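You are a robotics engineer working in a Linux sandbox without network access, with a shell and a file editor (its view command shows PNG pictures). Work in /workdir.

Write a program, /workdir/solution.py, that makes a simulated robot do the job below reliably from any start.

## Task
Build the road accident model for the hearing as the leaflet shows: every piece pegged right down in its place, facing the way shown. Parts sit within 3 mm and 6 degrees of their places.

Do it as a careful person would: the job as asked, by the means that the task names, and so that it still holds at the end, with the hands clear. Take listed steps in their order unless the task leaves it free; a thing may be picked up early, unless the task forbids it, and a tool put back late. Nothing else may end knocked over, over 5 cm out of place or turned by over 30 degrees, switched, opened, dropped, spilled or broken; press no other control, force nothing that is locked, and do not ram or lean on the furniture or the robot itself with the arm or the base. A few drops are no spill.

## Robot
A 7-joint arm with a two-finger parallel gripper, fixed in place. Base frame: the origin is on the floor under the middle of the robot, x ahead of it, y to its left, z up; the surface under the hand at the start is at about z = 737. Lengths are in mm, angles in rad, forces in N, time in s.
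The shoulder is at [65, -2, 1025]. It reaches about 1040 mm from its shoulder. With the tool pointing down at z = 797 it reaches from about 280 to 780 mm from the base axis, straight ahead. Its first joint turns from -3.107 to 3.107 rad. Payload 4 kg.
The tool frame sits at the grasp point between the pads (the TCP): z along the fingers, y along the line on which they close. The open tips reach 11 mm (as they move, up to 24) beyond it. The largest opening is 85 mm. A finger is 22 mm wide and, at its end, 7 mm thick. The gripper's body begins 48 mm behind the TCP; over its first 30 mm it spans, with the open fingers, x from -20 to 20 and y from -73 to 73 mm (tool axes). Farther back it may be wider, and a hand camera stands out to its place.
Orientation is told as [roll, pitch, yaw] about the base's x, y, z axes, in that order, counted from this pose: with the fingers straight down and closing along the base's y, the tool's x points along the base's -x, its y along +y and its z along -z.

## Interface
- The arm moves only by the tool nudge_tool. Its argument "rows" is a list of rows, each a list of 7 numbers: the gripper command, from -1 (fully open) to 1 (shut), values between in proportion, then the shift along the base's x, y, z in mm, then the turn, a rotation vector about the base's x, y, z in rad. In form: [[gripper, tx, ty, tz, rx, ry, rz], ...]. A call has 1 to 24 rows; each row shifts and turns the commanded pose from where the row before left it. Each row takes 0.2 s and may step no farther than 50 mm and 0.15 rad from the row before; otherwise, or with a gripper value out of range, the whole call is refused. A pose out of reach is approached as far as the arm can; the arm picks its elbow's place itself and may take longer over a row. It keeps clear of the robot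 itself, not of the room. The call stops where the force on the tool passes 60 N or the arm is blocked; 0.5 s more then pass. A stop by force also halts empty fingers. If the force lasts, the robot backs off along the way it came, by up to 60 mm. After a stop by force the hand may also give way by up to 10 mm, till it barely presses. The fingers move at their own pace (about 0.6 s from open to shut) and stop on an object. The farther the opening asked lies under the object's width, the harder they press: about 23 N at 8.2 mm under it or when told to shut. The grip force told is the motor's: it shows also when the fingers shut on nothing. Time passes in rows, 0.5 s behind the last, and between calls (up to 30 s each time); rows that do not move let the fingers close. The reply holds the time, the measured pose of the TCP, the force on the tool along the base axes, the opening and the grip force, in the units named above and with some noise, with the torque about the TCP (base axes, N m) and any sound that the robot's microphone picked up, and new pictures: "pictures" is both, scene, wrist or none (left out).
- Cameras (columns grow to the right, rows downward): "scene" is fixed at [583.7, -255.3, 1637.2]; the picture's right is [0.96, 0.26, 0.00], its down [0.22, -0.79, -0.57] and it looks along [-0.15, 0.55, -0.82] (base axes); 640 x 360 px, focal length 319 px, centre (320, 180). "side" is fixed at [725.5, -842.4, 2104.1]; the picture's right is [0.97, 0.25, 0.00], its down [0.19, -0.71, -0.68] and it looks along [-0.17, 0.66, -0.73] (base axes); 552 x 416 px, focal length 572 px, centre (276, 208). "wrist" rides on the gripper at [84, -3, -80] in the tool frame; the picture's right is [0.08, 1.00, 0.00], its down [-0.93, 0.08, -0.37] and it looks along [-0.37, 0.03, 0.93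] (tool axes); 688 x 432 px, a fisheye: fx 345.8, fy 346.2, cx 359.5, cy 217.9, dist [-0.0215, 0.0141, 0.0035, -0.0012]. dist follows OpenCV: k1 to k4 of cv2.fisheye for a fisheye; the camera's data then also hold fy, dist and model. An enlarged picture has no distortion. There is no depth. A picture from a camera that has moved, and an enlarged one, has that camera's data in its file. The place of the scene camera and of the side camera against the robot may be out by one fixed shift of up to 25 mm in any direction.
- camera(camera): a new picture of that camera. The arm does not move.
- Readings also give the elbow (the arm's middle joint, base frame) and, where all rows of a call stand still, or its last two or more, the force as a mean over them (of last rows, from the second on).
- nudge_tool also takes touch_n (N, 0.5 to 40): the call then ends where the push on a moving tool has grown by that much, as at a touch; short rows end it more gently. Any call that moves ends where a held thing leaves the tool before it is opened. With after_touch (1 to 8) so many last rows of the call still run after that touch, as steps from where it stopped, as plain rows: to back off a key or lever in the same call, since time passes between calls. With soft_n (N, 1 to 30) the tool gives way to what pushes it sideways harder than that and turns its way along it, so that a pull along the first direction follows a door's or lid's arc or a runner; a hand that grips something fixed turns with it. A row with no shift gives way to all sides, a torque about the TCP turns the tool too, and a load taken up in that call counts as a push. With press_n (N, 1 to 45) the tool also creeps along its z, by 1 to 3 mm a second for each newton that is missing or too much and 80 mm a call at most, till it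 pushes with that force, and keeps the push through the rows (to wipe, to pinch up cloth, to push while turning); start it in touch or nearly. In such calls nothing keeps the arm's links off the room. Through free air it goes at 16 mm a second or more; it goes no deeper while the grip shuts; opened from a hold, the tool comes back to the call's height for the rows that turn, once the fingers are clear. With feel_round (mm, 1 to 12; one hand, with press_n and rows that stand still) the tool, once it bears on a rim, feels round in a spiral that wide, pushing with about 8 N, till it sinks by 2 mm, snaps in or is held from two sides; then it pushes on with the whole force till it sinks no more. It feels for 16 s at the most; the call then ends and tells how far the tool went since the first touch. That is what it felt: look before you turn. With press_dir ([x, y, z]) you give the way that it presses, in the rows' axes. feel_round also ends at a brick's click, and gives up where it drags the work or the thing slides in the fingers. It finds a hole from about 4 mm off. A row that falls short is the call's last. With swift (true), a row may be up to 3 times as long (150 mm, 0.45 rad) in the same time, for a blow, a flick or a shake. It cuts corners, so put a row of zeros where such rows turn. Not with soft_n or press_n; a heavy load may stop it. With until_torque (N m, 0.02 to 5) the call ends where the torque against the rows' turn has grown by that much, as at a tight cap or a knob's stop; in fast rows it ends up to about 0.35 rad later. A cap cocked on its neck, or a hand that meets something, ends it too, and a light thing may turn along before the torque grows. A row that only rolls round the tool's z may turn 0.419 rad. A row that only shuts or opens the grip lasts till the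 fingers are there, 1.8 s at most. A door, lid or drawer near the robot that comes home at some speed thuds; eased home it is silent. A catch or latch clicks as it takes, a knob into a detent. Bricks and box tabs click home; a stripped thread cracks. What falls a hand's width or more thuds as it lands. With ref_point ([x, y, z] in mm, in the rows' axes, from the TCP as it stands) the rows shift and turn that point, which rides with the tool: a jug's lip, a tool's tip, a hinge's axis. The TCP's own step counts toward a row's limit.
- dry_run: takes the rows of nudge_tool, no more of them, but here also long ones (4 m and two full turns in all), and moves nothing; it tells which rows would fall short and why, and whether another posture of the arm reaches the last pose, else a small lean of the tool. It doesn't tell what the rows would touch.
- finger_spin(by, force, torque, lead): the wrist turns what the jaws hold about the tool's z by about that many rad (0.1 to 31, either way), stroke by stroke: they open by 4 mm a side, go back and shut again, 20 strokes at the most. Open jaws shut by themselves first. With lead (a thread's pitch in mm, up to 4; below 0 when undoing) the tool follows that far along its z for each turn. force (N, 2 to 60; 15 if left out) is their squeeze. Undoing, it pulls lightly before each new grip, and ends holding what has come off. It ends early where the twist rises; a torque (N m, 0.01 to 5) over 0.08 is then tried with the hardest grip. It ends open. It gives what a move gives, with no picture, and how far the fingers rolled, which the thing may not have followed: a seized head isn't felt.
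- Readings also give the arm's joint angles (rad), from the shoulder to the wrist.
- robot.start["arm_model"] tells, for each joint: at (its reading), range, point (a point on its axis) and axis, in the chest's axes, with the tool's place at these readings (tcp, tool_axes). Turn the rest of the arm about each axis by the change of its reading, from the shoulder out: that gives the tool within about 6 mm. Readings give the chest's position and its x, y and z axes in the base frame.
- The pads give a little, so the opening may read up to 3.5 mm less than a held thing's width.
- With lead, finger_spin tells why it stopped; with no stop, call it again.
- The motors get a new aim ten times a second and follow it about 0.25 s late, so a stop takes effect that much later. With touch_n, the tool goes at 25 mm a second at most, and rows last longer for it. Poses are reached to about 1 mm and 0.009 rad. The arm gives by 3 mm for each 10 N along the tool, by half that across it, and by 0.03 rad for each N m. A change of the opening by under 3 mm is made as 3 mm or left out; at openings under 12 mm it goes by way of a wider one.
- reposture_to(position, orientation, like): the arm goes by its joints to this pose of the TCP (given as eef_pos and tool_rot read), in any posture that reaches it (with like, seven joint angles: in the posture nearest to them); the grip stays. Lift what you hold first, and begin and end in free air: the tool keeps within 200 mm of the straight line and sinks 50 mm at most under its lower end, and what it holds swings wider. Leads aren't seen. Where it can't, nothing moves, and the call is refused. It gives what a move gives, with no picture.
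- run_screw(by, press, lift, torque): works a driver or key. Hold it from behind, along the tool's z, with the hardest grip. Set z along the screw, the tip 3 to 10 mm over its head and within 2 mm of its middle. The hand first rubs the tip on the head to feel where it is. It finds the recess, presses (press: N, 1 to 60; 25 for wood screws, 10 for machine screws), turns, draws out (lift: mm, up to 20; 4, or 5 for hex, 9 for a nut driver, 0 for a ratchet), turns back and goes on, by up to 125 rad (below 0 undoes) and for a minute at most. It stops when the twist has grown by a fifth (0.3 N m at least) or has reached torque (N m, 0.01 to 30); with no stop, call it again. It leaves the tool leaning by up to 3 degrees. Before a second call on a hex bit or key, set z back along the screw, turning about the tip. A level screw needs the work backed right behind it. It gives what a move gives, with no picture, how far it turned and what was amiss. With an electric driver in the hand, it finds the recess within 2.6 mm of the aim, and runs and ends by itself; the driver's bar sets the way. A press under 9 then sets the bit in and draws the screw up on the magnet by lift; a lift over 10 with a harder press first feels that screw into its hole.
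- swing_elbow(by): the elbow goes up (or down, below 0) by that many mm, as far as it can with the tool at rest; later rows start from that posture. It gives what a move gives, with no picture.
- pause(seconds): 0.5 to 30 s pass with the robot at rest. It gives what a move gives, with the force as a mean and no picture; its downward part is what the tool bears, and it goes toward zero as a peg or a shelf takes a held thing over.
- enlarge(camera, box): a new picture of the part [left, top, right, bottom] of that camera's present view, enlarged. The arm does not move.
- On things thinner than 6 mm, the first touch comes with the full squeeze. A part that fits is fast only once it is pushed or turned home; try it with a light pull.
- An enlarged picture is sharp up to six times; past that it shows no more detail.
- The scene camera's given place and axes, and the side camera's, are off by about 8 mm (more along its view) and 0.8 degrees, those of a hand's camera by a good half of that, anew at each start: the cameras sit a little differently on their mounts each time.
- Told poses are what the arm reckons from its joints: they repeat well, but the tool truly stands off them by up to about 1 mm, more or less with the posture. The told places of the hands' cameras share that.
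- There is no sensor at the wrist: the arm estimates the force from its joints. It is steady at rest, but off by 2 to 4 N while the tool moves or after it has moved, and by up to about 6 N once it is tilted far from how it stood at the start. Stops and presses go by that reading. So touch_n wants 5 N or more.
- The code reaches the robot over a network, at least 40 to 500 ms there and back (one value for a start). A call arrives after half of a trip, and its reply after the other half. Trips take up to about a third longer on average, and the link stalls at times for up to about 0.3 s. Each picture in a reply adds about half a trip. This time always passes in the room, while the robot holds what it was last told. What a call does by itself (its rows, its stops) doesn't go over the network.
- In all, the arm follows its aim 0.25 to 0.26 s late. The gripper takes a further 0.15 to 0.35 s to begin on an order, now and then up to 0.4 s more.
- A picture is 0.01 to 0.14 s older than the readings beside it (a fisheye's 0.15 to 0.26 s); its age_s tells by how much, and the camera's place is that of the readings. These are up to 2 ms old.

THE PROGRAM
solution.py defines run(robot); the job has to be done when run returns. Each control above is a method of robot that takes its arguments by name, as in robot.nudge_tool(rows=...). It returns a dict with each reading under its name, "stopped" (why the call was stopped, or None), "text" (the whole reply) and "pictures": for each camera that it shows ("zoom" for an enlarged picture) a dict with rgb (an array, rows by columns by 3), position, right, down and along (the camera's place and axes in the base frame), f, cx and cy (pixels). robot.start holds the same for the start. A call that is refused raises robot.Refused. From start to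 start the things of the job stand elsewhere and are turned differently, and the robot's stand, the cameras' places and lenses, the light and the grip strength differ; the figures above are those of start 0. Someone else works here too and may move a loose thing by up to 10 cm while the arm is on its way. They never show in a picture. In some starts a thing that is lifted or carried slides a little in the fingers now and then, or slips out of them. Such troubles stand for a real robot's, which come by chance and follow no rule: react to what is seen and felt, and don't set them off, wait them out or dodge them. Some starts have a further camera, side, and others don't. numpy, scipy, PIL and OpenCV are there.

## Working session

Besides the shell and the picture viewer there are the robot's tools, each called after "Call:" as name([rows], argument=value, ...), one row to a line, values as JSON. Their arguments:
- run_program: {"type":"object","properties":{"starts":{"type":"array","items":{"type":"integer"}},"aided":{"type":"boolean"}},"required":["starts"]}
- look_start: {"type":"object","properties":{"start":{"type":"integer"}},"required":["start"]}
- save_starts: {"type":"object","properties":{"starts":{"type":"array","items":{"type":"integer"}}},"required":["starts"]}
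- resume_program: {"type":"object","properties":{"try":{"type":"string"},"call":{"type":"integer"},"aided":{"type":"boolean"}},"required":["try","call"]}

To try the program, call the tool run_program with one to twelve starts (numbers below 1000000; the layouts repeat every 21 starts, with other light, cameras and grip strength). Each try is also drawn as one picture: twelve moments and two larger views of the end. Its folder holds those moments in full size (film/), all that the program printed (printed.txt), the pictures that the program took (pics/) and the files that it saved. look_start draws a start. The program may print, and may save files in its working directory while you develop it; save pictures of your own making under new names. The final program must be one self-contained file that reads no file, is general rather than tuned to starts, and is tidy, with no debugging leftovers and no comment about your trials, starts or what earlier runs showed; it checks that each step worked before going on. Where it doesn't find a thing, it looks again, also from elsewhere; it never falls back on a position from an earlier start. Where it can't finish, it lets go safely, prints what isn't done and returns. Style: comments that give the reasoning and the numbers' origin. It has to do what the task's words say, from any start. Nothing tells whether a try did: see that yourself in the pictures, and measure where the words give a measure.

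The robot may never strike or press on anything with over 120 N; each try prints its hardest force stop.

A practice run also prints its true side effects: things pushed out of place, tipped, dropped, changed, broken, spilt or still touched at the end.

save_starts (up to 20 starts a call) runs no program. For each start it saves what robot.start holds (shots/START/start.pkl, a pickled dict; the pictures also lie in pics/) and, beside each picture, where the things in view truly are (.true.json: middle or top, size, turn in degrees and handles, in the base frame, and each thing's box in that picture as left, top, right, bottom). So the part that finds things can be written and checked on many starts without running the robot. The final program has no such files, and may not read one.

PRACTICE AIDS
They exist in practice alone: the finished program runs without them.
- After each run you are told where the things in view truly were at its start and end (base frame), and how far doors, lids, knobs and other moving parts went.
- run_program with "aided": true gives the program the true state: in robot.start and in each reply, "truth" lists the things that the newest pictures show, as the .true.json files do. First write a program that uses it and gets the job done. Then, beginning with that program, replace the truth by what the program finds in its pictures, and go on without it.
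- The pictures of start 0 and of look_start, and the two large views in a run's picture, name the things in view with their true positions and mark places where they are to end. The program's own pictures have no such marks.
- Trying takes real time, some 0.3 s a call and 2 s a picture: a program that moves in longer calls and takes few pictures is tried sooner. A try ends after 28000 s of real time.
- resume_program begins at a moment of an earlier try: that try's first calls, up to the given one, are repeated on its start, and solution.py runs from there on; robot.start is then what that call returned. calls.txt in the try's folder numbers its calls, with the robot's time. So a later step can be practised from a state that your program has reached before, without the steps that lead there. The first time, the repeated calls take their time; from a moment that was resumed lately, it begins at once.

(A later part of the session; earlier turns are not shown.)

```bash
cd /workdir && cat build.sh && wc -l src/*.py && cat src/10_geom.py src/20_arm.py src/30_view.py
```

```text
#!/bin/sh
# build.sh [extra dev files]
cat src/[0-9]*.py > lib.py; cat lib.py "$@" > solution.py
  100 src/10_geom.py
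  135 src/20_arm.py
  139 src/30_view.py
   78 src/40_board.py
   94 src/50_solids.py
  167 src/55_kit.py
  229 src/60_see.py
  246 src/70_work.py
  168 src/80_plan.py
  170 src/90_job.py
   64 src/dev0.py
   64 src/dev1.py
   20 src/dev2.py
   17 src/dev3.py
   20 src/rec.py
   39 src/trace.py
 1750 total
import collections
import functools
import itertools
import operator

import cv2
import numpy as np
from scipy.optimize import least_squares
from scipy.spatial import ConvexHull
from scipy.spatial.transform import Rotation

# ---------------------------------------------------------------- geometry
# A pose is a 4 x 4 matrix; lengths are in mm and angles in rad.

UP = np.array([0.0, 0.0, 1.0])
DEG = np.pi / 180
inv = np.linalg.inv
norm = np.linalg.norm
first = operator.itemgetter(0)


class Trouble(Exception):
    """A step did not work; the text says which."""


def frame(rotation=None, position=(0, 0, 0)):
    pose = np.eye(4)
    if rotation is not None:
        pose[:3, :3] = rotation
    pose[:3, 3] = position
    return pose


def turn(vector):
    return cv2.Rodrigues(np.asarray(vector, float))[0]


def turn_of(pose):
    return Rotation.from_matrix(pose[:3, :3]).as_rotvec()


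def flat(x, y, z=0.0, yaw=0.0):
    return frame(turn(UP * yaw), (x, y, z))


def yaw_of(poses):
    """The turn about z that is left when any lean is taken out."""
    return np.arctan2(poses[..., 1, 0] - poses[..., 0, 1], poses[..., 0, 0] + poses[..., 1, 1])


def shifted(pose, by):
    return frame(pose[:3, :3], pose[:3, 3] + by)


def nudged(pose, step):
    """The pose shifted by step[:3] and turned by step[3:], in its own axes."""
    return pose @ frame(turn(step[3:]), step[:3])


def carry(pose, points):
    return np.asarray(points, float) @ pose[:3, :3].T + pose[:3, 3]


def carry_each(poses, points):
    poses = np.float32(poses)
    return np.float32(points) @ poses[:, :3, :3].transpose(0, 2, 1) + poses[:, None, :3, 3]


def dot(a, b):
    return np.sum(a * b, -1)


def on_level(points, z=0.0):
    points = np.asarray(points, float)
    return np.concatenate([points, np.full(points.shape[:-1] + (1,), z)], -1)


def unit(vectors):
    return vectors / (norm(vectors, axis=-1, keepdims=True) + 1e-12)


def wrap(angle):
    return (angle + np.pi) % (2 * np.pi) - np.pi


def swing(start, end):
    """Rotation vector of the shortest turn from one direction to another."""
    axis = np.cross(start, end)
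    return unit(axis) * np.arctan2(norm(axis), start @ end)


def circle(count):
    angles = np.arange(count) * 2 * np.pi / count
    return np.c_[np.cos(angles), np.sin(angles)]


def corners(low, high):
    return np.array(list(itertools.product(*zip(low, high))), float)


# ---------------------------------------------------------------- the arm

FINGERS_DOWN = np.diag([-1.0, 1.0, -1.0])
FULL_OPENING = 85.0
TABLE_LEVEL = 737.0  # from the task, good to 10 mm; the true level is measured
CLEAR_LEVEL = TABLE_LEVEL + 175  # with the TCP here, the fingers pass over a street lamp on its board


def tool_axes(heading, lean=(0, 0, 0)):
    """Fingers down, turned to a heading, then leant by a rotation vector."""
    return turn(lean) @ turn(UP * heading) @ FINGERS_DOWN


def backed_off(poses, distance=40.0):
    return poses @ frame(None, -UP * distance)


def heading_of(poses):
    return yaw_of(poses[..., :3, :3] @ FINGERS_DOWN)


class Arm:
    """Moves the tool and knows which poses are comfortable to reach."""

    def __init__(self, robot):
        self.robot = robot
        self.reading = robot.start
        self.opening_asked = FULL_OPENING
        model = robot.start["arm_model"]
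        joints = np.array(model["point"])
        chest = frame(np.array(robot.start["chest axes"]).T, robot.start["chest position"])
        self.shoulder = carry(chest, [*joints[0, :2], joints[1, 2]])
        self.upper_arm = norm(joints[3] - joints[1])
        self.forearm = norm(joints[5] - joints[3])
        self.hand_length = norm(np.array(model["tcp"]) - joints[5])

    @property
    def pose(self):
        axes = Rotation.from_euler("xyz", self.reading["tool_rot"]).as_matrix()
        return frame(axes @ FINGERS_DOWN, self.reading["eef_pos"])

    @property
    def force(self):
        return np.array(self.reading["contact_force"], float)

    @property
    def opening(self):
        return self.reading["opening"]

    def wrist(self, poses):
        return poses[..., :3, 3] - self.hand_length * poses[..., :3, 2]

    def bearing(self, points):
        return np.arctan2(points[..., 1] - self.shoulder[1], points[..., 0] - self.shoulder[0])

    def roll(self, poses):
        """The hand's turn against the arm's plane; the last joint's stops lie near +-pi."""
        return wrap(heading_of(poses) - self.bearing(self.wrist(poses)) + np.pi)

    def strain(self, poses):
        """0 for an easy pose, rising towards the joints' limits, infinite beyond them."""
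        wrist = self.wrist(poses) - self.shoulder
        span = norm(wrist, axis=-1)
        slack = self.upper_arm + self.forearm - span
        # With the elbow up, the forearm dips below the shoulder-wrist line by the law of cosines.
        cosine = (span ** 2 + self.forearm ** 2 - self.upper_arm ** 2) / (2 * span * self.forearm)
        slope = (np.arcsin(wrist[..., 2] / span) - np.arccos(np.clip(cosine, -1, 1)))[..., None]
        forearm = unit(wrist * [1, 1, 0]) * np.cos(slope) + UP * np.sin(slope)
        bend = np.arccos(np.clip(dot(forearm, poses[..., :3, 2]), -1, 1))
        # Each term reaches 1 a little short of a stop: elbow straight, elbow folded, bend 2.04, roll 3.05.
        near = np.array([(36 - slack) / 30, (320 - span) / 50, (bend - 1.75) / 0.2, (abs(self.roll(poses)) - 2.4) / 0.5])
        return np.where(near.max(0) < 1, np.sum(np.maximum(near, 0) ** 2, 0), np.inf)

    def raised(self, pose, level):
        """The pose lifted to a level, drawn in and set more upright as far as the reach demands."""
        place = np.r_[pose[:2, 3], max(level, pose[2, 3])]
        inward = unit((self.shoulder - self.wrist(pose)) * [1, 1, 0])
        options = np.array([frame(tool_axes(heading_of(pose), share * swing(-UP, pose[:3, 2])), place + inward * draw)
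                            for share in (1, 0.7, 0.3, 0) for draw in range(0, 90, 6)])
        return options[np.isfinite(self.strain(options)).argmax()]

    def send(self, steps, **options):
        """Runs rows of shift and turn; tells why they were stopped, if they were."""
        grip = float(np.clip(1 - 2 * self.opening_asked / FULL_OPENING, -1, 1))
        rows = [[grip] + [float(value) for value in step] for step in steps]
        for begin in range(0, len(rows), 24):
            self.reading = self.robot.nudge_tool(rows=rows[begin:begin + 24], **options)
            if self.reading["stopped"]:
                break
        return self.reading["stopped"]

    def way(self, start, goal, pace):
        """Poses a row apart on a straight way, whose turn goes round the side that the last joint allows."""
        ends = np.array([start, goal])
        lean, end_lean = (swing(-UP, pose[:3, 2]) for pose in ends)
        spin = (np.diff(self.roll(ends)) + wrap(np.diff(self.bearing(self.wrist(ends)))))[0]
        # The arm aims at whole millimetres, so shifts by whole millimetres end nearest to the goal.
        shift = np.round(goal[:3, 3] - start[:3, 3])
        # Turns slow down with the pace; 40 mm and 0.14 rad lie just inside a row's limits.
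        angle = abs(spin) + norm(end_lean - lean)
        count = int(max(norm(shift) / pace, angle / min(0.14, 0.02 + pace / 250))) + 1
        return np.array([frame(tool_axes(heading_of(start) + spin * t, lean + (end_lean - lean) * t),
                               start[:3, 3] + shift * t) for t in np.linspace(0, 1, count + 1)])

    def move(self, goal, pace=40.0, rest=0, **options):
        """Goes towards a pose at `pace` mm a row, then stands still for `rest` rows."""
        way = self.way(self.pose, goal, pace)
        steps = [np.r_[(after - before)[:3, 3], turn_of(after @ inv(before))] for before, after in zip(way, way[1:])]
        return self.send(steps + [np.zeros(6)] * rest, **options)

    def go(self, goal, pace=40.0, rest=0, **options):
        """A move through free air, which has to arrive."""
        for _ in range(3):
            stopped = self.move(goal, pace, rest, **options)
            miss = inv(goal) @ self.pose
            if stopped:
                raise Trouble(stopped)
            if norm(miss[:3, 3]) < 4 and norm(turn_of(miss)) < 0.03:
                return
        raise Trouble("the arm fell short of its goal")

    def creep(self, goal):
        """A slow move near things, which any touch ends; 15 N is well above the force reading's error."""
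        self.go(goal, pace=20, rest=1, touch_n=15)

    def rise(self, level):
        if self.pose[2, 3] < level - 4:
            self.go(self.raised(self.pose, level), pace=25)

    def grip(self, opening):
        """Five rows cover the gripper's delay and, with the call's end, its stroke."""
        self.opening_asked = min(opening, FULL_OPENING)
        self.send([np.zeros(6)] * 5)


# ---------------------------------------------------------------- pictures


class View:
    """One picture with its camera's pose and lens."""

    def __init__(self, picture, correction=None):
        self.rgb = np.asarray(picture["rgb"], np.float32)
        axes = np.array([picture[key] for key in ("right", "down", "along")], float).T
        self.told = frame(Rotation.from_matrix(axes).as_matrix(), picture["position"])
        self.pose = self.told if correction is None else self.told @ correction
        self.focal = np.array([picture["f"], picture.get("fy", picture["f"])], float)
        # The told centre counts from a pixel's corner, array indices from its middle.
        self.centre = np.array([picture["cx"], picture["cy"]], float) - 0.5
        self.fisheye = np.asarray(picture["dist"], float) if picture.get("model") == "fisheye" else None
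        self.size = np.array(self.rgb.shape[1::-1])
        # Until the colours are balanced on the board, the picture's bright part counts as white.
        self.gain = np.float32(190 / np.maximum(np.percentile(self.rgb[::4, ::4], 90, (0, 1)), 10))
        self.tool = None
        self.opening = FULL_OPENING

    @property
    def eye(self):
        return self.pose[:3, 3]

    def lens(self, local):
        if self.fisheye is None:
            return self.centre + self.focal * local[..., :2] / np.maximum(local[..., 2:], 1e-3)
        off_axis = norm(local[..., :2], axis=-1, keepdims=True) + 1e-9
        angle = np.arctan2(off_axis, local[..., 2:])
        bent = angle * np.polyval([*self.fisheye[::-1], 1], np.minimum(angle, 1.3) ** 2)
        return self.centre + self.focal * local[..., :2] * bent / off_axis

    def project(self, points):
        return self.lens((points - self.eye) @ self.pose[:3, :3])

    def covers(self, pixels, margin=0):
        return np.all((pixels >= margin) & (pixels <= self.size - 1 - margin), -1)

    def sample(self, pixels, image=None):
        """Colours at a two-dimensional array of pixel places."""
        image = self.rgb if image is None else image
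        return cv2.remap(image, pixels.astype(np.float32), None, cv2.INTER_LINEAR, borderMode=cv2.BORDER_REPLICATE)

    def scale(self, point):
        """Pixels for each mm at a point."""
        return self.focal[0] / norm(point - self.eye)

    def shade(self):
        """Logarithms make an edge's strength independent of the light; the offset damps grain in the dark."""
        return cv2.GaussianBlur(np.log(self.rgb * self.gain + 25), (0, 0), 0.9)

    def tones(self):
        """Red against green, blue against green, and brightness."""
        return self.shade @ np.float32([[1, 0, 1 / 3], [-1, -1, 1 / 3], [0, 1, 1 / 3]])

    def edge_distances(self):
        """For each of eight directions: how many pixels it is to the nearest edge that runs that way."""
        slopes = np.array([cv2.Sobel(self.shade, cv2.CV_32F, *way) / 8 for way in ((1, 0), (0, 1))])
        steepest = norm(slopes, axis=0).argmax(-1)[None, ..., None]
        right, down = np.take_along_axis(slopes, steepest, -1)[..., 0]
        edges = cv2.Canny(np.int16(1e4 * right), np.int16(1e4 * down), 120, 240, L2gradient=True) > 0
        runs = np.arctan2(down, right) * 8 / np.pi + 4
        return np.float16([cv2.distanceTransform(np.uint8(~edges | (abs((runs - k + 4) % 8 - 4) > 0.95)),
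                                                 cv2.DIST_L2, 3).clip(0, 200) for k in range(8)])


class HandCamera:
    """Takes pictures from the wrist, with the mounting error taken out once it is known."""

    def __init__(self, robot, arm):
        self.robot, self.arm = robot, arm
        self.wide = View(robot.start["pictures"]["wrist"])
        self.mounts = [inv(arm.pose) @ self.wide.told]
        self.correction = np.eye(4)
        self.gain = None
        self.lowest = CLEAR_LEVEL

    @property
    def told_mount(self):
        """The tool's angles are told more coarsely than the camera's, hence the mean over pictures."""
        mean = np.mean(self.mounts, 0)
        return frame(Rotation.from_matrix(mean[:3, :3]).as_matrix(), mean[:3, 3])

    @property
    def mount(self):
        return self.told_mount @ self.correction

    def develop(self, picture):
        view = View(picture, self.correction)
        self.mounts.append(inv(self.arm.pose) @ view.told)
        view.tool = view.told @ inv(self.told_mount)
        view.opening = self.arm.opening
        if self.gain is not None:
            view.gain = self.gain
        return view

    def close_up(self, points):
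        """An enlarged, undistorted picture round these points; beyond six times nothing is gained."""
        pixels = self.wide.lens(carry(inv(self.arm.pose @ self.mount), points))
        pixels = np.clip(pixels, 0, self.wide.size)
        low, high = pixels.min(0), pixels.max(0)
        half = np.minimum(np.maximum((high - low) / 2, self.wide.size[0] / 12), self.wide.size / 2)
        middle = np.clip((low + high) / 2, half, self.wide.size - half)
        box = [int(round(value)) for value in (*(middle - half), *(middle + half))]
        return self.develop(self.robot.enlarge(camera="wrist", box=box)["pictures"]["zoom"])

    def pose_to_see(self, point, distance, roll, slant):
        """A comfortable pose that looks at a point from one side, as nearly `slant` off the vertical as it can.

        The point comes a little above the picture's middle, since the fingers fill its lower part."""
        mount = self.mount
        sight = mount[:3, :3] @ unit(np.array([0, -0.12, 1]))
        heading = self.arm.bearing(point) - np.pi + roll
        options = []
        for pitch, side in itertools.product(np.arange(-0.6, 0.9, 0.1), (0, -0.25, 0.25, -0.5, 0.5)):
            axes = tool_axes(heading) @ turn([side, pitch - slant - np.arcsin(sight[0]), 0])
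            pose = frame(axes, point - axes @ (distance * sight + mount[:3, 3]))
            pose[2, 3] = max(pose[2, 3], self.lowest)
            options.append((self.arm.strain(pose) + 4 * np.hypot(pitch, side), pose))
        cost, pose = min(options, key=first)
        return pose if cost < np.inf else None

    def look_at(self, points, distance, rolls=(-2.2, 0, 2.2), slant=0.5):
        """Pictures of these points from as many of the given sides as the arm reaches."""
        self.arm.rise(self.lowest)
        views = []
        for roll in sorted(rolls, reverse=bool(self.arm.roll(self.arm.pose) > 0)):
            pose = self.pose_to_see(points.mean(0), distance, roll, slant)
            if pose is not None:
                # Two still rows let the arm's lag and the picture's age pass.
                self.arm.go(pose, rest=2)
                views.append(self.close_up(points))
        return views
```

```bash
cd /workdir && cat src/40_board.py src/50_solids.py src/55_kit.py
```

```text
# ---------------------------------------------------------------- the junction board
# Board axes as in the leaflet's view from above: x to the right, y up the page,
# the origin in the middle of the top face. The holes were measured from close pictures.

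BOARD_HALF = np.array([190.0, 135.0])
PEG_BOARD_HALF = np.array([85.0, 150.0])
BOARD_THICKNESS = 18.0
PEG_LENGTH = 10.0
PEG_PAIR = np.array([[-20.0, 0, 0], [20.0, 0, 0]])
ONE_PEG = np.zeros((1, 3))

# The leaflet's steps 2 to 7 in their order: the piece, the middle of its pegs and its facing in degrees.
LEAFLET = [
    ("blue car", 24, 36, -72), ("red car", -15, -44, 10),
    ("yellow car", 135, 12, 180), ("van", -130, 16, 180),
    ("hedge", -76, 100, 90), ("shop", 146, 105, 0), ("house", -145, 102, 0),
    ("traffic light", -52, 55, 0), ("traffic light", 83, 55, 0),
    ("street lamp", -54, -92, 180), ("bus shelter", -135, -114, 180),
    ("tree", 108, -114, 0), ("tree", 168, -114, 0),
]
SINGLE_PEGGED = ("traffic light", "street lamp", "tree")
# Pairs of holes that the leaflet leaves empty.
SPARE_PLACES = [(135, -46, 0), (-130, -46, 0), (-17, 104, 90)]
HOLES = np.vstack(
    [carry(flat(x, y, 0, facing * DEG), ONE_PEG if name in SINGLE_PEGGED else PEG_PAIR)
     for name, x, y, facing in LEAFLET + [("", *place) for place in SPARE_PLACES]])


def centre_hole(view, grey, plane, place):
    """Fits a circle to the step from a hole's black (3.1 mm in radius) to its pale rim."""
    rays, radii = circle(32), np.arange(1.0, 5.3, 0.1)
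    design = np.c_[rays, np.ones(32)]
    each = np.arange(32)
    for _ in range(3):
        pixels = view.project(carry(plane, on_level(place + rays[:, None] * radii[:, None])))
        if not view.covers(pixels).all():
            return None
        profile = view.sample(pixels, grey)
        dark, pale = np.median(profile[:, 0]), np.median(profile.max(1))
        level = (dark + pale) / 2
        after = np.maximum((profile > level).argmax(1), 1)
        low, high = profile[each, after - 1], profile[each, after]
        rim = radii[after - 1] + 0.1 * np.clip((level - low) / (high - low + 1e-6), 0, 1)
        fit = np.linalg.lstsq(design, rim, rcond=None)[0]
        place = place + fit[:2]
    is_hole = np.std(design @ fit - rim) < 0.2 and 2.3 < fit[2] < 3.9 and pale > 1.5 * dark + 10
    return place if is_hole else None


def sight_holes(view, board):
    """The picture, the numbers of the holes that it shows, and their pixels."""
    grey = view.rgb.mean(-1)
    found = [centre_hole(view, grey, board, hole[:2]) for hole in HOLES]
    numbers = [number for number, place in enumerate(found) if place is not None]
    return view, numbers, view.project(carry(board, on_level(np.reshape([found[k] for k in numbers], (-1, 2)))))


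def solve_mount(sightings, board):
    """The hand camera's mounting error and the board's pose that explain all sightings of the holes."""
    def misfit(values):
        correction, pose = nudged(np.eye(4), values[:6]), nudged(board, values[6:])
        gaps = [(view.lens(carry(inv(view.told @ correction) @ pose, HOLES[numbers])) - pixels).ravel()
                / view.scale(board[:3, 3]) for view, numbers, pixels in sightings]
        # Holes count to 0.5 mm (the arm's own error); the mount is told to about 5 mm and 0.5 degrees.
        return np.r_[np.concatenate(gaps) / 0.5, values[:3] / 5, values[3:6] / 0.01, values[9:11] / 0.001]

    result = least_squares(misfit, np.zeros(12), x_scale=np.tile([1, 1, 1, 0.003, 0.003, 0.003], 2))
    return nudged(np.eye(4), result.x[:6]), nudged(board, result.x[6:]), 0.5 * np.std(result.fun[:-8])


def white_balance(views, board):
    """Gains that make the main road mid grey."""
    road = carry(board, [(x, y, 0) for x in range(-180, 181, 10) for y in (-65, -25, -5, 35)])
    pixels = [view.project(road[None]) for view in views]
    colours = [view.sample(places)[view.covers(places)] for view, places in zip(views, pixels)]
    return np.float32(128 / np.median(np.vstack(colours), 0))


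# ---------------------------------------------------------------- solid models


class Solid:
    """A convex part: its faces as planes, and its edges with the two faces that meet there."""

    def __init__(self, points, colour=None, smooth=False):
        hull = ConvexHull(points)
        self.colour = colour
        self.points = hull.points[hull.vertices]
        self.volume = hull.volume
        self.planes = hull.equations[np.unique(hull.equations.round(4) + 0.0, axis=0, return_index=True)[1]]
        face, side = np.nonzero(hull.neighbors > np.arange(len(hull.neighbors))[:, None])
        normals = np.stack([hull.equations[face, :3], hull.equations[hull.neighbors[face, side], :3]], 1)
        ends = hull.points[np.stack([hull.simplices[face, (side + k) % 3] for k in (1, 2)], 1)]
        flatness = dot(normals[:, 0], normals[:, 1])
        real = flatness < 0.9999
        self.edges, self.edge_normals = ends[real], normals[real]
        # Faces that meet at over 40 degrees make a true edge; flatter ones only model a curve.
        self.sharp = (flatness[real] < np.cos(40 * DEG)) & (not smooth)


def block(x, y, z, colour=None, radius=0.0):
    """A box over these ranges (one number stands for +- that), with its edges rounded."""
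    low, high = np.array([sorted((-span, span) if np.isscalar(span) else span) for span in (x, y, z)]).T
    if not radius:
        return Solid(corners(low, high), colour)
    # A ball of 26 points, widened by 4 % so that its flats and its corners err alike.
    ball = 1.04 * radius * unit(np.array([way for way in itertools.product((-1, 0, 1), repeat=3) if any(way)]))
    points = (corners(low + radius, high - radius)[:, None] + ball).reshape(-1, 3)
    return Solid(np.clip(points, low, high), colour, smooth=True)


def turned(profile, colour=None, sides=16, smooth=False):
    """A body round the z axis from (radius, z) pairs."""
    return Solid(np.vstack([on_level(radius * circle(sides), z) for radius, z in profile]), colour, smooth)


def prism(outline, y, colour):
    """An outline in x and z, drawn out over a range of y."""
    return Solid([(x, side, z) for x, z in outline for side in y], colour)


class Shape:
    """A thing made of convex parts, in its own axes."""

    def __init__(self, parts, spacing=2.0):
        self.parts = parts
        self.colours = [part.colour for part in parts]
        self.planes = np.vstack([part.planes for part in parts]).astype(np.float32)
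        self.firsts = np.cumsum([0] + [len(part.planes) for part in parts[:-1]])
        points = np.vstack([part.points for part in parts])
        self.hull = points[ConvexHull(points).vertices]
        self.box = corners(points.min(0), points.max(0))
        self.middle = self.box.mean(0)
        self.radius = norm(points - self.middle, axis=1).max()
        # Marks are spread along all edges; each stands for a length of its edge.
        edges = np.vstack([part.edges for part in parts])
        lengths = norm(edges[:, 1] - edges[:, 0], axis=1)
        counts = np.ceil(lengths / spacing).astype(int)
        which = np.repeat(np.arange(len(edges)), counts)
        along = np.concatenate([(np.arange(count) + 0.5) / count for count in counts])[:, None]
        self.marks = edges[which, 0] * (1 - along) + edges[which, 1] * along
        self.tangents = unit(edges[which, 1] - edges[which, 0])
        self.lengths = (lengths / counts)[which]
        self.normals = np.vstack([part.edge_normals for part in parts])[which]
        self.sharp = np.concatenate([part.sharp for part in parts])[which]
        self.aspects = {}

    def hit(self, eye, rays, grown=0.0):
        """How far each ray from the eye goes to the shape (infinite for a miss), and which part it meets."""
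        slope = self.planes[:, :3] @ np.float32(rays.T)
        slope[slope == 0] = 1e-9
        reach = np.float32(grown - self.planes[:, :3] @ eye - self.planes[:, 3])[:, None] / slope
        enter = np.maximum.reduceat(np.where(slope < 0, reach, -np.inf), self.firsts)
        leave = np.minimum.reduceat(np.where(slope > 0, reach, np.inf), self.firsts)
        enter[(enter > leave) | (enter < 0)] = np.inf
        return enter.min(0), enter.argmin(0)

    def hides(self, eye, points, grown=0.0):
        return self.hit(eye, unit(points - eye), grown)[0] < norm(points - eye, axis=1)

    def gap(self, points):
        """A lower bound on each point's distance from the shape; below 0 inside it."""
        beyond = self.planes[:, :3] @ np.float32(points.T) + self.planes[:, 3:]
        return np.maximum.reduceat(beyond, self.firsts).min(0)

    def outline(self, eye):
        """The numbers of the marks that lie on edges seen from the eye."""
        facing = np.einsum("nkd,nd->nk", self.normals, eye - self.marks) > 0
        marks = np.nonzero((facing[:, 0] != facing[:, 1]) | (self.sharp & facing[:, 0]))[0]
        return marks[~self.hides(eye, self.marks[marks], -0.05)]


# ---------------------------------------------------------------- the kit's pieces
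# A piece's origin lies between its pegs, on the face of the board that it stands on.
# Vehicles head along +x; doors, awning, open side, signal lamps and lamp arm face -y.
# The sizes come from fitting these models to close pictures taken from all sides.

SIDES = (-1, 1)
ACROSS_X, ACROSS_Y, ACROSS_Z = np.eye(3)


class Kind:
    """A sort of piece: its model and the ways to grip it.

    A grip is (closing direction, middle between the pads, width, reluctance to use it).
    `twins` are the turns about z after which the piece looks the same."""

    def __init__(self, parts, pegs, grips, twins=(0.0,)):
        peg = turned([(1.2, -PEG_LENGTH), (2.9, -7.5), (2.9, 3.0 if len(pegs) == 2 else 1.0)], sides=10)
        self.shape = Shape(parts + [Solid(peg.points + place, "wood", smooth=True) for place in pegs])
        self.pegs, self.grips, self.twins = pegs, grips, twins
        self.weight_at = np.average([part.points.mean(0) for part in parts], 0, [part.volume for part in parts])
        self.rests = self.find_rests()

    def lying(self, axes):
        """The pose with these axes that touches the plane z = 0 and has the centre of weight over the origin."""
        return frame(axes, -np.r_[axes[:2] @ self.weight_at, np.min(self.shape.hull @ axes[2])])

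    def find_rests(self):
        """The poses in which the piece can lie on the plane z = 0: hull faces under its centre of weight."""
        planes = Solid(self.shape.hull).planes
        heights = -(planes[:, :3] @ self.weight_at + planes[:, 3])
        rests = []
        for k in np.argsort(heights):
            down = planes[k, :3]
            under = np.all(planes[:, :3] @ (self.weight_at + heights[k] * down) + planes[:, 3] < 0.01)
            known = any(-down @ turn(UP * twin) @ rest[2, :3] > np.cos(20 * DEG)
                        for rest in rests for twin in self.twins)
            if under and not known and down[2] > -0.99:
                rests.append(self.lying(Rotation.align_vectors([-UP], [down])[0].as_matrix()))
        return rests


def vehicle(paint, length, width, waist, cabin, glass, axle):
    """Half length and width, the body's height, side outlines of cabin and glazing, and half the wheelbase."""
    roof = cabin[-1][1]
    parts = [block(length, width, (3, waist), paint, 3), prism(cabin, (1.5 - width, width - 1.5), paint),
             prism(glass, (1.25 - width, width - 1.25), "glass")]
    for end, side in itertools.product(SIDES, SIDES):
        parts.append(prism(6.3 * circle(14) + [end * axle, 6.7], (side * (width - 4), side * (width + 0.2)), "black"))
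        parts.append(block((end * (length - 1), end * (length + 1.5)), (side * (width - 9), side * (width - 3)),
                           (waist - 7.2, waist - 3.4), "white" if end > 0 else "red"))
    grips = [(ACROSS_Y, (x, 0, waist / 2 + 2), 2 * width, abs(x) / 8) for x in (0, -24, 24)]
    return Kind(parts, PEG_PAIR, grips + [(ACROSS_Z, (-1, 0, (roof + 3) / 2), roof - 3, 1)])


def car(paint):
    return vehicle(paint, 42, 17, 17.2, [(-38.6, 17), (17.8, 17), (5.4, 29), (-31, 29)],
                   [(-39, 19.4), (16.6, 19.4), (7.3, 27.3), (-32.6, 27.3)], 26.1)


def van():
    return vehicle("white", 49, 19, 21.8, [(-48, 21.3), (38.8, 21.3), (26.5, 43), (-48, 43)],
                   [(12.4, 25.6), (36.8, 25.6), (29.1, 39), (12.4, 39)], 30.4)


def hedge():
    grips = [(ACROSS_Y, (0, 0, 20), 16, 0), (ACROSS_X, (0, 0, 22), 60, 0.3), (ACROSS_Z, (0, 0, 18), 36, 1)]
    return Kind([block(30, 8, (0, 36), "hedge", 4)], PEG_PAIR, grips, (0.0, np.pi))


def shop():
    front = (-22.4, -21)
    parts = [block(37.9, 21.9, (0, 51.8), "brick"), block(35.3, 19.3, (51, 52.5), "slate"),
             block(36, (-29, -21.8), (38.9, 42.5), "yellow"),
             block((-32.4, 12), front, (9.3, 32), "glass"), block((17.8, 33.2), front, (0, 34), "cream")]
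    grips = [(ACROSS_X, (0, 0, 36), 76, 0), (ACROSS_X, (0, 0, 26), 76, 0.3),
             (ACROSS_Y, (0, -3.5, 41), 51, 2), (ACROSS_Z, (0, 0, 26), 52, 2)]
    return Kind(parts, PEG_PAIR, grips + [(ACROSS_Y, (22 * end, 0, 18), 44, 3) for end in SIDES])


def house():
    front = (-23.3, -22)
    roof = Solid([(37 * end, y, z) for end in SIDES for y, z in ((-24.8, 45.9), (24.8, 45.9), (0, 66))], "tile")
    parts = [block(35, 22.8, (0, 46.4), "cream"), roof, block(8, front, (0, 37.6), "hedge")]
    parts += [block((14 * side, 29 * side), front, (18.3, 34), "glass") for side in SIDES]
    grips = [(ACROSS_X, (0, 0, 51), 74, 0), (ACROSS_Y, (0, 0, 46), 49.6, 2.5), (ACROSS_X, (0, 0, 22), 70, 2)]
    return Kind(parts, PEG_PAIR, grips + [(ACROSS_Y, (20 * end, 0, 20), 46.6, 3) for end in SIDES])


def bus_shelter():
    parts = [block(30.7, 12, (0, 3.1), "steel"), block(30.7, (9.8, 12), (2, 44), "steel"),
             block(33, 14, (43.4, 46.9), "slate"), block(24.5, (0.6, 11), (12.5, 16), "bark")]
    parts += [block((28.4 * end, 30.7 * end), (-11.3, 11), (2, 44), "steel") for end in SIDES]
    grips = [(ACROSS_X, (0, 0, 44), 66, 0), (ACROSS_Y, (0, 0, 45), 28, 1.5),
             (ACROSS_X, (0, 0, 20), 61.4, 2), (ACROSS_Z, (0, 0, 23.5), 47, 2)]
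    return Kind(parts, PEG_PAIR, grips)


def traffic_light():
    parts = [turned([(7.9, 0), (7.9, 4)], "black", 20), turned([(2.5, 3), (2.5, 44)], "steel", 12),
             block(7, 6, (43, 75), "black", 1.5)]
    parts += [prism(4.2 * circle(12) + [0, z], (-7, -5), colour)
              for z, colour in ((49.6, "green"), (59.1, "yellow"), (68.6, "red"))]
    return Kind(parts, ONE_PEG, [(ACROSS_X, (0, 0, 60), 14, 0), (ACROSS_Y, (0, -0.3, 60), 12.6, 0.5)])


def round_grips(z, width, reluctance):
    return [(way, (0, 0, z), width, reluctance) for way in on_level(circle(24)[:12])]


def street_lamp():
    parts = [turned([(8, 0), (8, 3)], "zinc", 20), turned([(6, 2), (6, 26.6), (2.8, 30)], "zinc", smooth=True),
             turned([(2.8, 27), (2.6, 97)], "zinc", 12), block(6, (-26, 3), (96, 105), "zinc", 2)]
    grips = [(ACROSS_X, (0, -5, 101), 12, 0), (ACROSS_Y, (0, -11.5, 101), 29, 1.5)]
    return Kind(parts, ONE_PEG, grips + round_grips(60, 5.4, 3)[::3])


def tree():
    parts = [turned([(7.9, 0), (7.9, 2.2)], "bark", 20), turned([(4.5, 1), (3.9, 37)], "bark", 12),
             turned([(7, 35), (20, 46), (20, 66), (7.6, 82)], "leaf", 24, smooth=True)]
    return Kind(parts, ONE_PEG, round_grips(56, 40, 0), tuple(np.arange(0, 360, 30) * DEG))


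def make_kit():
    return {"blue car": car("blue"), "red car": car("red"), "yellow car": car("yellow"), "van": van(),
            "hedge": hedge(), "shop": shop(), "house": house(), "traffic light": traffic_light(),
            "street lamp": street_lamp(), "bus shelter": bus_shelter(), "tree": tree()}


def junction_shape():
    """The board with the edges of its print (kerbs, lawns and holes) as very thin plates."""
    parts = [block(*BOARD_HALF, (-BOARD_THICKNESS, -0.2), "road")]
    for x, y in itertools.product(SIDES, SIDES):
        for setback, level, colour in ((0, -0.1, "kerb"), (22.4, 0, "lawn")):
            parts.append(block((15 + x * (54.8 + setback), x * BOARD_HALF[0]),
                               (-15 + y * (59.7 + setback), y * BOARD_HALF[1]), (-1, level), colour))
    disc = turned([(3.15, -1), (3.15, 0.1)], sides=12).points
    return Shape(parts + [Solid(disc + hole, "black") for hole in HOLES], spacing=4.0)


def peg_board_shape():
    return Shape([block(*PEG_BOARD_HALF, (-BOARD_THICKNESS, 0), "plank")], spacing=4.0)


# ---------------------------------------------------------------- the hand's shape


def tip_reach(opening):
    """The fingers swing on links 57.5 mm long: their tips lie 11 mm beyond the TCP when open, 24 when shut."""
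    return np.sqrt(57.5 ** 2 - (opening / 2 - 5.7) ** 2) - 33.0


@functools.lru_cache(maxsize=None)
def gripper_shape(opening, camera=None):
    """Fingers, links and palm in the tool's axes; given the camera's place, also that and the wrist."""
    half, tip = opening / 2, tip_reach(opening)
    finger = [(half, tip), (half + 7.5, tip), (half + 14.5, tip - 7), (half + 15.5, tip - 38), (half, tip - 38)]
    links = [(half + 1, tip - 40), (half + 15, tip - 36), (half + 31, tip - 47), (63, -60), (69, -92), (7, -80)]
    parts = [Solid([(x * end, y * side, z) for y, z in outline for end in SIDES])
             for outline, x in ((finger, 11), (links, 20)) for side in SIDES]
    parts.append(block(38, 42, (-150, -64)))
    if camera is not None:
        x, y, z = camera
        parts += [turned([(50, -360), (50, -140)], sides=8), block((0, 90), 50, (-180, -135)),
                  block((40, x + 27), (y - 24, y + 24), (z - 40, z + 10))]
    return Shape(parts, spacing=10.0)
```

```bash
cd /workdir && cat src/60_see.py 
```

```text
# ---------------------------------------------------------------- recognising things

# The usual tones (see View.tones) of the kit's paints, measured with the road as mid grey.
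PAINTS = {
    "bark": (0.26, -0.28, 4.0), "black": (0.06, -0.07, 4.0), "blue": (-0.21, 0.4, 4.7), "brick": (0.35, -0.28, 4.4),
    "cream": (0.08, -0.21, 4.95), "glass": (-0.03, 0.03, 4.2), "green": (-0.4, -0.5, 4.4), "hedge": (-0.24, -0.3, 4.3),
    "kerb": (0.01, -0.04, 5.3), "lawn": (-0.11, -0.32, 5.0), "leaf": (-0.29, -0.45, 4.4), "plank": (0.15, -0.36, 4.9),
    "red": (0.8, -0.11, 4.55), "road": (0.0, 0.0, 5.0), "slate": (0.0, 0.0, 4.6), "steel": (0.04, -0.05, 4.55),
    "tile": (0.46, -0.28, 4.6), "white": (0.01, -0.03, 5.25), "wood": (0.15, -0.3, 4.8), "yellow": (0.11, -0.8, 4.9),
    "zinc": (0.01, -0.02, 5.0),
}

# How far a fit may depart from its first pose: three shifts and three turns.
STANDING = np.array([10, 10, 0.4, 0.002, 0.002, 0.3])
NUDGED = np.array([3, 3, 1, 0.001, 0.001, 0.01])
ANY_LEVEL = np.array([40, 40, 20, 0.01, 0.01, 0.3])
FREE = np.array([10, 10, 10, 0.3, 0.3, 0.3])


class Thing:
    """A shape with its pose in the room."""

    def __init__(self, shape, pose=None):
        self.shape, self.pose = shape, pose

    @property
    def middle(self):
        return carry(self.pose, self.shape.middle)

    def surroundings(self, margin):
        return carry(self.pose, self.shape.box + margin * np.sign(self.shape.box - self.shape.middle))


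class Sight:
    """A picture together with the known things that may hide what is looked for."""

    def __init__(self, view, others=()):
        self.view = view
        self.covers = list(others)
        if view.tool is not None:
            self.covers.append(Thing(gripper_shape(round(np.clip(view.opening, 0, FULL_OPENING))), view.tool))

    def blind(self):
        """The pixels on those things, and a frame that stands for all outside the picture."""
        view = self.view
        mask = np.ones(view.rgb.shape[:2], np.uint8)
        mask[1:-1, 1:-1] = 0
        for thing in self.covers:
            for part in thing.shape.parts:
                local = carry(inv(view.pose) @ thing.pose, part.points)
                if local[:, 2].min() > 5:
                    cv2.fillConvexPoly(mask, cv2.convexHull(np.int32(view.lens(local).round())), 1)
        return cv2.dilate(mask, np.ones((7, 7))) > 0

    def indices(self, pixels):
        columns, rows = np.moveaxis(np.clip(pixels + 0.5, 0, self.view.size - 1).astype(np.int32), -1, 0)
        return rows, columns

    def find_edges(self, shape, marks, pose, reach):
        """Looks across each mark for the picture's edge, preferring one within `reach` mm.

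        Gives each edge's offset in mm, how that changes with a nudge of the pose, and how much it counts."""
        view = self.view
        pixels = view.project(carry(pose, shape.marks[marks]))
        along = unit(view.project(carry(pose, shape.marks[marks] + 0.5 * shape.tangents[marks])) - pixels)
        across = along[:, ::-1] * [1, -1]
        scale = np.median(view.focal[0] / norm(carry(pose, shape.marks[marks]) - view.eye, axis=1))
        reach = max(reach * scale, 1.0)
        step = max(0.5, reach / 15)
        offsets = np.arange(-3 * reach - 1, 3 * reach + 1, step)
        profiles = sum(view.sample((pixels + side * along)[:, None] + across[:, None] * offsets[:, None], view.shade)
                       for side in (-1.5, 0, 1.5)) / 3
        slope = norm(np.gradient(profiles, step, axis=1), axis=2)
        before, here, after = slope[:, :-2], slope[:, 1:-1], slope[:, 2:]
        # An edge counts half at a slope of 4 % a pixel; grain and soft shadows stay well under that.
        merit = (here > before) * (here >= after) * here / (here + 0.04) * np.exp(-0.5 * (offsets[1:-1] / reach) ** 2)
        best = np.arange(len(marks)), merit.argmax(1)
        peak = np.clip((after[best] - before[best]) / (2 * here[best] - before[best] - after[best] + 1e-9), -1, 1)
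        moves = [view.project(carry(nudged(pose, 1e-4 * way), shape.marks[marks])) - pixels for way in np.eye(6)]
        return ((offsets[1:-1][best[1]] + peak * step / 2) / scale, np.sum(moves * across, -1).T / (1e-4 * scale),
                merit[best] ** 2 * shape.lengths[marks])

    def weigh(self, poses, aspects, slack):
        """For each pose: the length of outline that is met by edges and that is in view, then the same
        for the area in the right colour, and the whole length."""
        view = self.view
        points, lengths, areas, paints = aspects
        count = lengths.shape[1]
        local = carry_each(inv(view.pose) @ poses, points)
        pixels = view.lens(local)
        rows, columns = self.indices(pixels[:, count:])
        seen = ~self.blind[rows, columns]
        run = pixels[:, :count] - pixels[:, count:2 * count]
        way = np.int32(np.round(np.arctan2(run[..., 1], run[..., 0]) * 8 / np.pi)) % 8
        gaps = view.edge_distances[way, rows[:, :count], columns[:, :count]]
        met = np.exp(-0.5 * (gaps / (0.8 + slack * view.focal[0] / np.maximum(local[:, :count, 2], 20))) ** 2)
        # Strong colours vary most with light and gloss; brightness varies with the side that is seen.
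        spread = (0.07 + 0.2 * norm(paints[..., :2], axis=-1, keepdims=True)) * [1, 1, 0] + [0, 0, 0.35]
        unlike = np.sum(((view.tones[rows[:, count:], columns[:, count:]] - paints) / spread) ** 2, -1)
        edge, area = lengths * seen[:, :count], areas * seen[:, count:]
        return np.array([values.sum(1) for values in (edge * met, edge, area / (1 + (unlike / 7) ** 2), area, lengths)])


def fit(shape, pose, sights, freedom, reach=2.5, pivot=None):
    """Draws a pose onto the edges in the pictures, searching ever nearer.

    `freedom` counts in the axes of the pose `pivot`, by default the thing's own."""
    pivot = pose if pivot is None else pivot
    pivot_on_thing = inv(pose) @ pivot

    def departure(candidate):
        change = inv(pivot) @ candidate @ pivot_on_thing
        return np.r_[change[:3, 3], turn_of(change)] / freedom

    for width in np.geomspace(reach, 0.3, 5):
        outlines = [shape.outline(carry(inv(pose), sight.view.eye)) for sight in sights]
        for _ in range(3):
            slopes = [np.array([departure(nudged(pose, 1e-5 * way)) - departure(pose) for way in np.eye(6)]).T / 1e-5]
            gaps = [-departure(pose)]
            for sight, marks in zip(sights, outlines):
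                marks = marks[~sight.blind[sight.indices(sight.view.project(carry(pose, shape.marks[marks])))]]
                if len(marks):
                    offsets, moves, merits = sight.find_edges(shape, marks, pose, width)
                    # Errors are alike along an edge, so about 10 mm of it make one measurement.
                    weights = np.sqrt(merits / 10) / width
                    slopes.append(moves * weights[:, None])
                    gaps.append(offsets * weights)
            pose = nudged(pose, np.linalg.lstsq(np.vstack(slopes), np.concatenate(gaps), rcond=None)[0])
    return pose


def aspect(shape, eye, count):
    """How a shape looks from an eye, as `count` marks on its outline and as many patches on its faces.

    Gives the points (the marks moved along their edges, the marks, the patches),
    each mark's length, and each patch's area and paint."""
    marks = shape.outline(eye)
    lengths = shape.lengths[marks] * norm(np.cross(shape.tangents[marks], unit(shape.marks[marks] - eye)), axis=1)
    marks = marks[np.searchsorted(np.cumsum(lengths), (np.arange(count) + 0.5) / count * lengths.sum())]
    # Rays are spread evenly (by the golden ratio) over the shape's extent across the line of sight.
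    axes = turn(swing(UP, unit(shape.middle - eye + 1e-3)))
    hull = (shape.hull - eye) @ axes
    extent = hull[:, :2] / hull[:, 2:]
    spread = (np.arange(8 * count)[:, None] + 0.5) * [1 / (8 * count), 0.618034] % 1
    rays = unit(on_level(extent.min(0) + np.ptp(extent, axis=0) * spread, 1)) @ axes.T
    ranges, parts = shape.hit(eye, rays)
    hits = np.nonzero(np.isfinite(ranges))[0]
    area = np.prod(np.ptp(extent, axis=0) * hull[:, 2].mean()) * len(hits) / len(rays)
    hits = hits[np.arange(count) * len(hits) // count]
    points = np.vstack([shape.marks[marks] + shape.tangents[marks], shape.marks[marks],
                        eye + rays[hits] * ranges[hits, None]])
    return [np.float32(values) for values in (points, np.full(count, lengths.sum() / count), np.full(count, area / count),
                                              [PAINTS[shape.colours[part]] for part in parts[hits]])]


def total(sums):
    """The share of the outline met times the share of colour matched; what is hidden counts as doubtful."""
    met, length, matched, area, whole = sums
    seen = length / whole
    trust = seen / (seen + 0.4 * (1 - seen))
    return trust * met / (length + 1e-6) * matched / (area + 1e-6) + (1 - trust) * 0.15


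def likeness(shape, pose, sights):
    """How well the pictures show the shape in this pose, from 0 to 1."""
    return float(total(sum(
        sight.weigh(pose[None], [values[None] for values in aspect(shape, carry(inv(pose), sight.view.eye), 250)], 0.5)
        for sight in sights))[0])


def rough_likeness(shape, poses, sights, slack):
    """The same for many poses at once, with edges counted within `slack` mm.

    Directions of view within about 10 degrees share one aspect, which is kept."""
    scores = []
    for batch in np.array_split(poses, len(poses) // 4000 + 1):
        sums = 0
        for sight in sights:
            eyes = np.einsum("nij,ni->nj", batch[:, :3, :3], sight.view.eye - batch[:, :3, 3]) - shape.middle
            keys = np.c_[6 * unit(eyes), 2 * np.log(norm(eyes, axis=1))].round().astype(int)
            _, examples, which = np.unique(keys @ 32 ** np.arange(4), return_index=True, return_inverse=True)
            keys = [tuple(key) for key in keys[examples]]
            for key in set(keys) - set(shape.aspects):
                shape.aspects[key] = aspect(shape, shape.middle + unit(np.array(key[:3])) * np.exp(key[3] / 2), 32)
            aspects = [np.array(values)[which] for values in zip(*map(shape.aspects.get, keys))]
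            sums = sums + sight.weigh(batch, aspects, slack)
        scores.append(total(sums))
    return np.concatenate(scores)


def best_distinct(shape, poses, scores, count, apart):
    """The best poses, no two of which put the shape's box within `apart` mm of the same place."""
    poses = poses[np.argsort(-scores)[:5000]]
    boxes = carry_each(poses, shape.box)
    left, chosen = np.ones(len(poses), bool), []
    while left.any() and len(chosen) < count:
        chosen.append(left.argmax())
        left &= norm(boxes - boxes[chosen[-1]], axis=2).max(1) > apart
    return poses[chosen]


def search(shape, seeds, sights, freedom, slack=3.0, breadth=24):
    """The best pose near any of the seeds, which lie about 1.5 `slack` apart, and its likeness.

    The best seeds climb by random steps that shrink; the best of those are fitted to the edges."""
    dice = np.random.default_rng(0)
    poses = best_distinct(shape, seeds, rough_likeness(shape, seeds, sights, slack), breadth, 3 * slack)
    for width in np.geomspace(slack, slack / 3, 6):
        spread = np.minimum(0.7 * width / np.repeat([1, 0.6 * shape.radius], 3), freedom / 3)
        steps = dice.normal(0, spread, (60, 6)) * (np.arange(60) > 0)[:, None]
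        about_middle = [frame(turn(step[3:]), shape.middle + step[:3]) @ frame(None, -shape.middle) for step in steps]
        tries = poses[:, None] @ np.array(about_middle)
        scores = rough_likeness(shape, tries.reshape(-1, 4, 4), sights, width).reshape(len(poses), -1)
        poses = tries[np.arange(len(poses)), scores.argmax(1)]
    poses = [fit(shape, pose, sights, freedom, slack / 2)
             for pose in best_distinct(shape, poses, scores.max(1), breadth // 8, 2 * slack)]
    return max(((likeness(shape, pose, sights), pose) for pose in poses), key=first)


def spread_out(plane, half_size, step, yaws, rests=(np.eye(4),)):
    """Poses on a grid over a plane, in each of the rests at each of the turns."""
    turns = np.array([flat(0, 0, 0, yaw) @ rest for yaw in yaws for rest in rests])
    grid = np.stack(np.meshgrid(*[np.arange(-half, half + 0.1, step) for half in half_size]), -1).reshape(-1, 2)
    poses = np.tile(np.float32(turns), (len(grid), 1, 1, 1))
    poses[..., :2, 3] += grid[:, None]
    return np.float32(plane) @ poses.reshape(-1, 4, 4)
```

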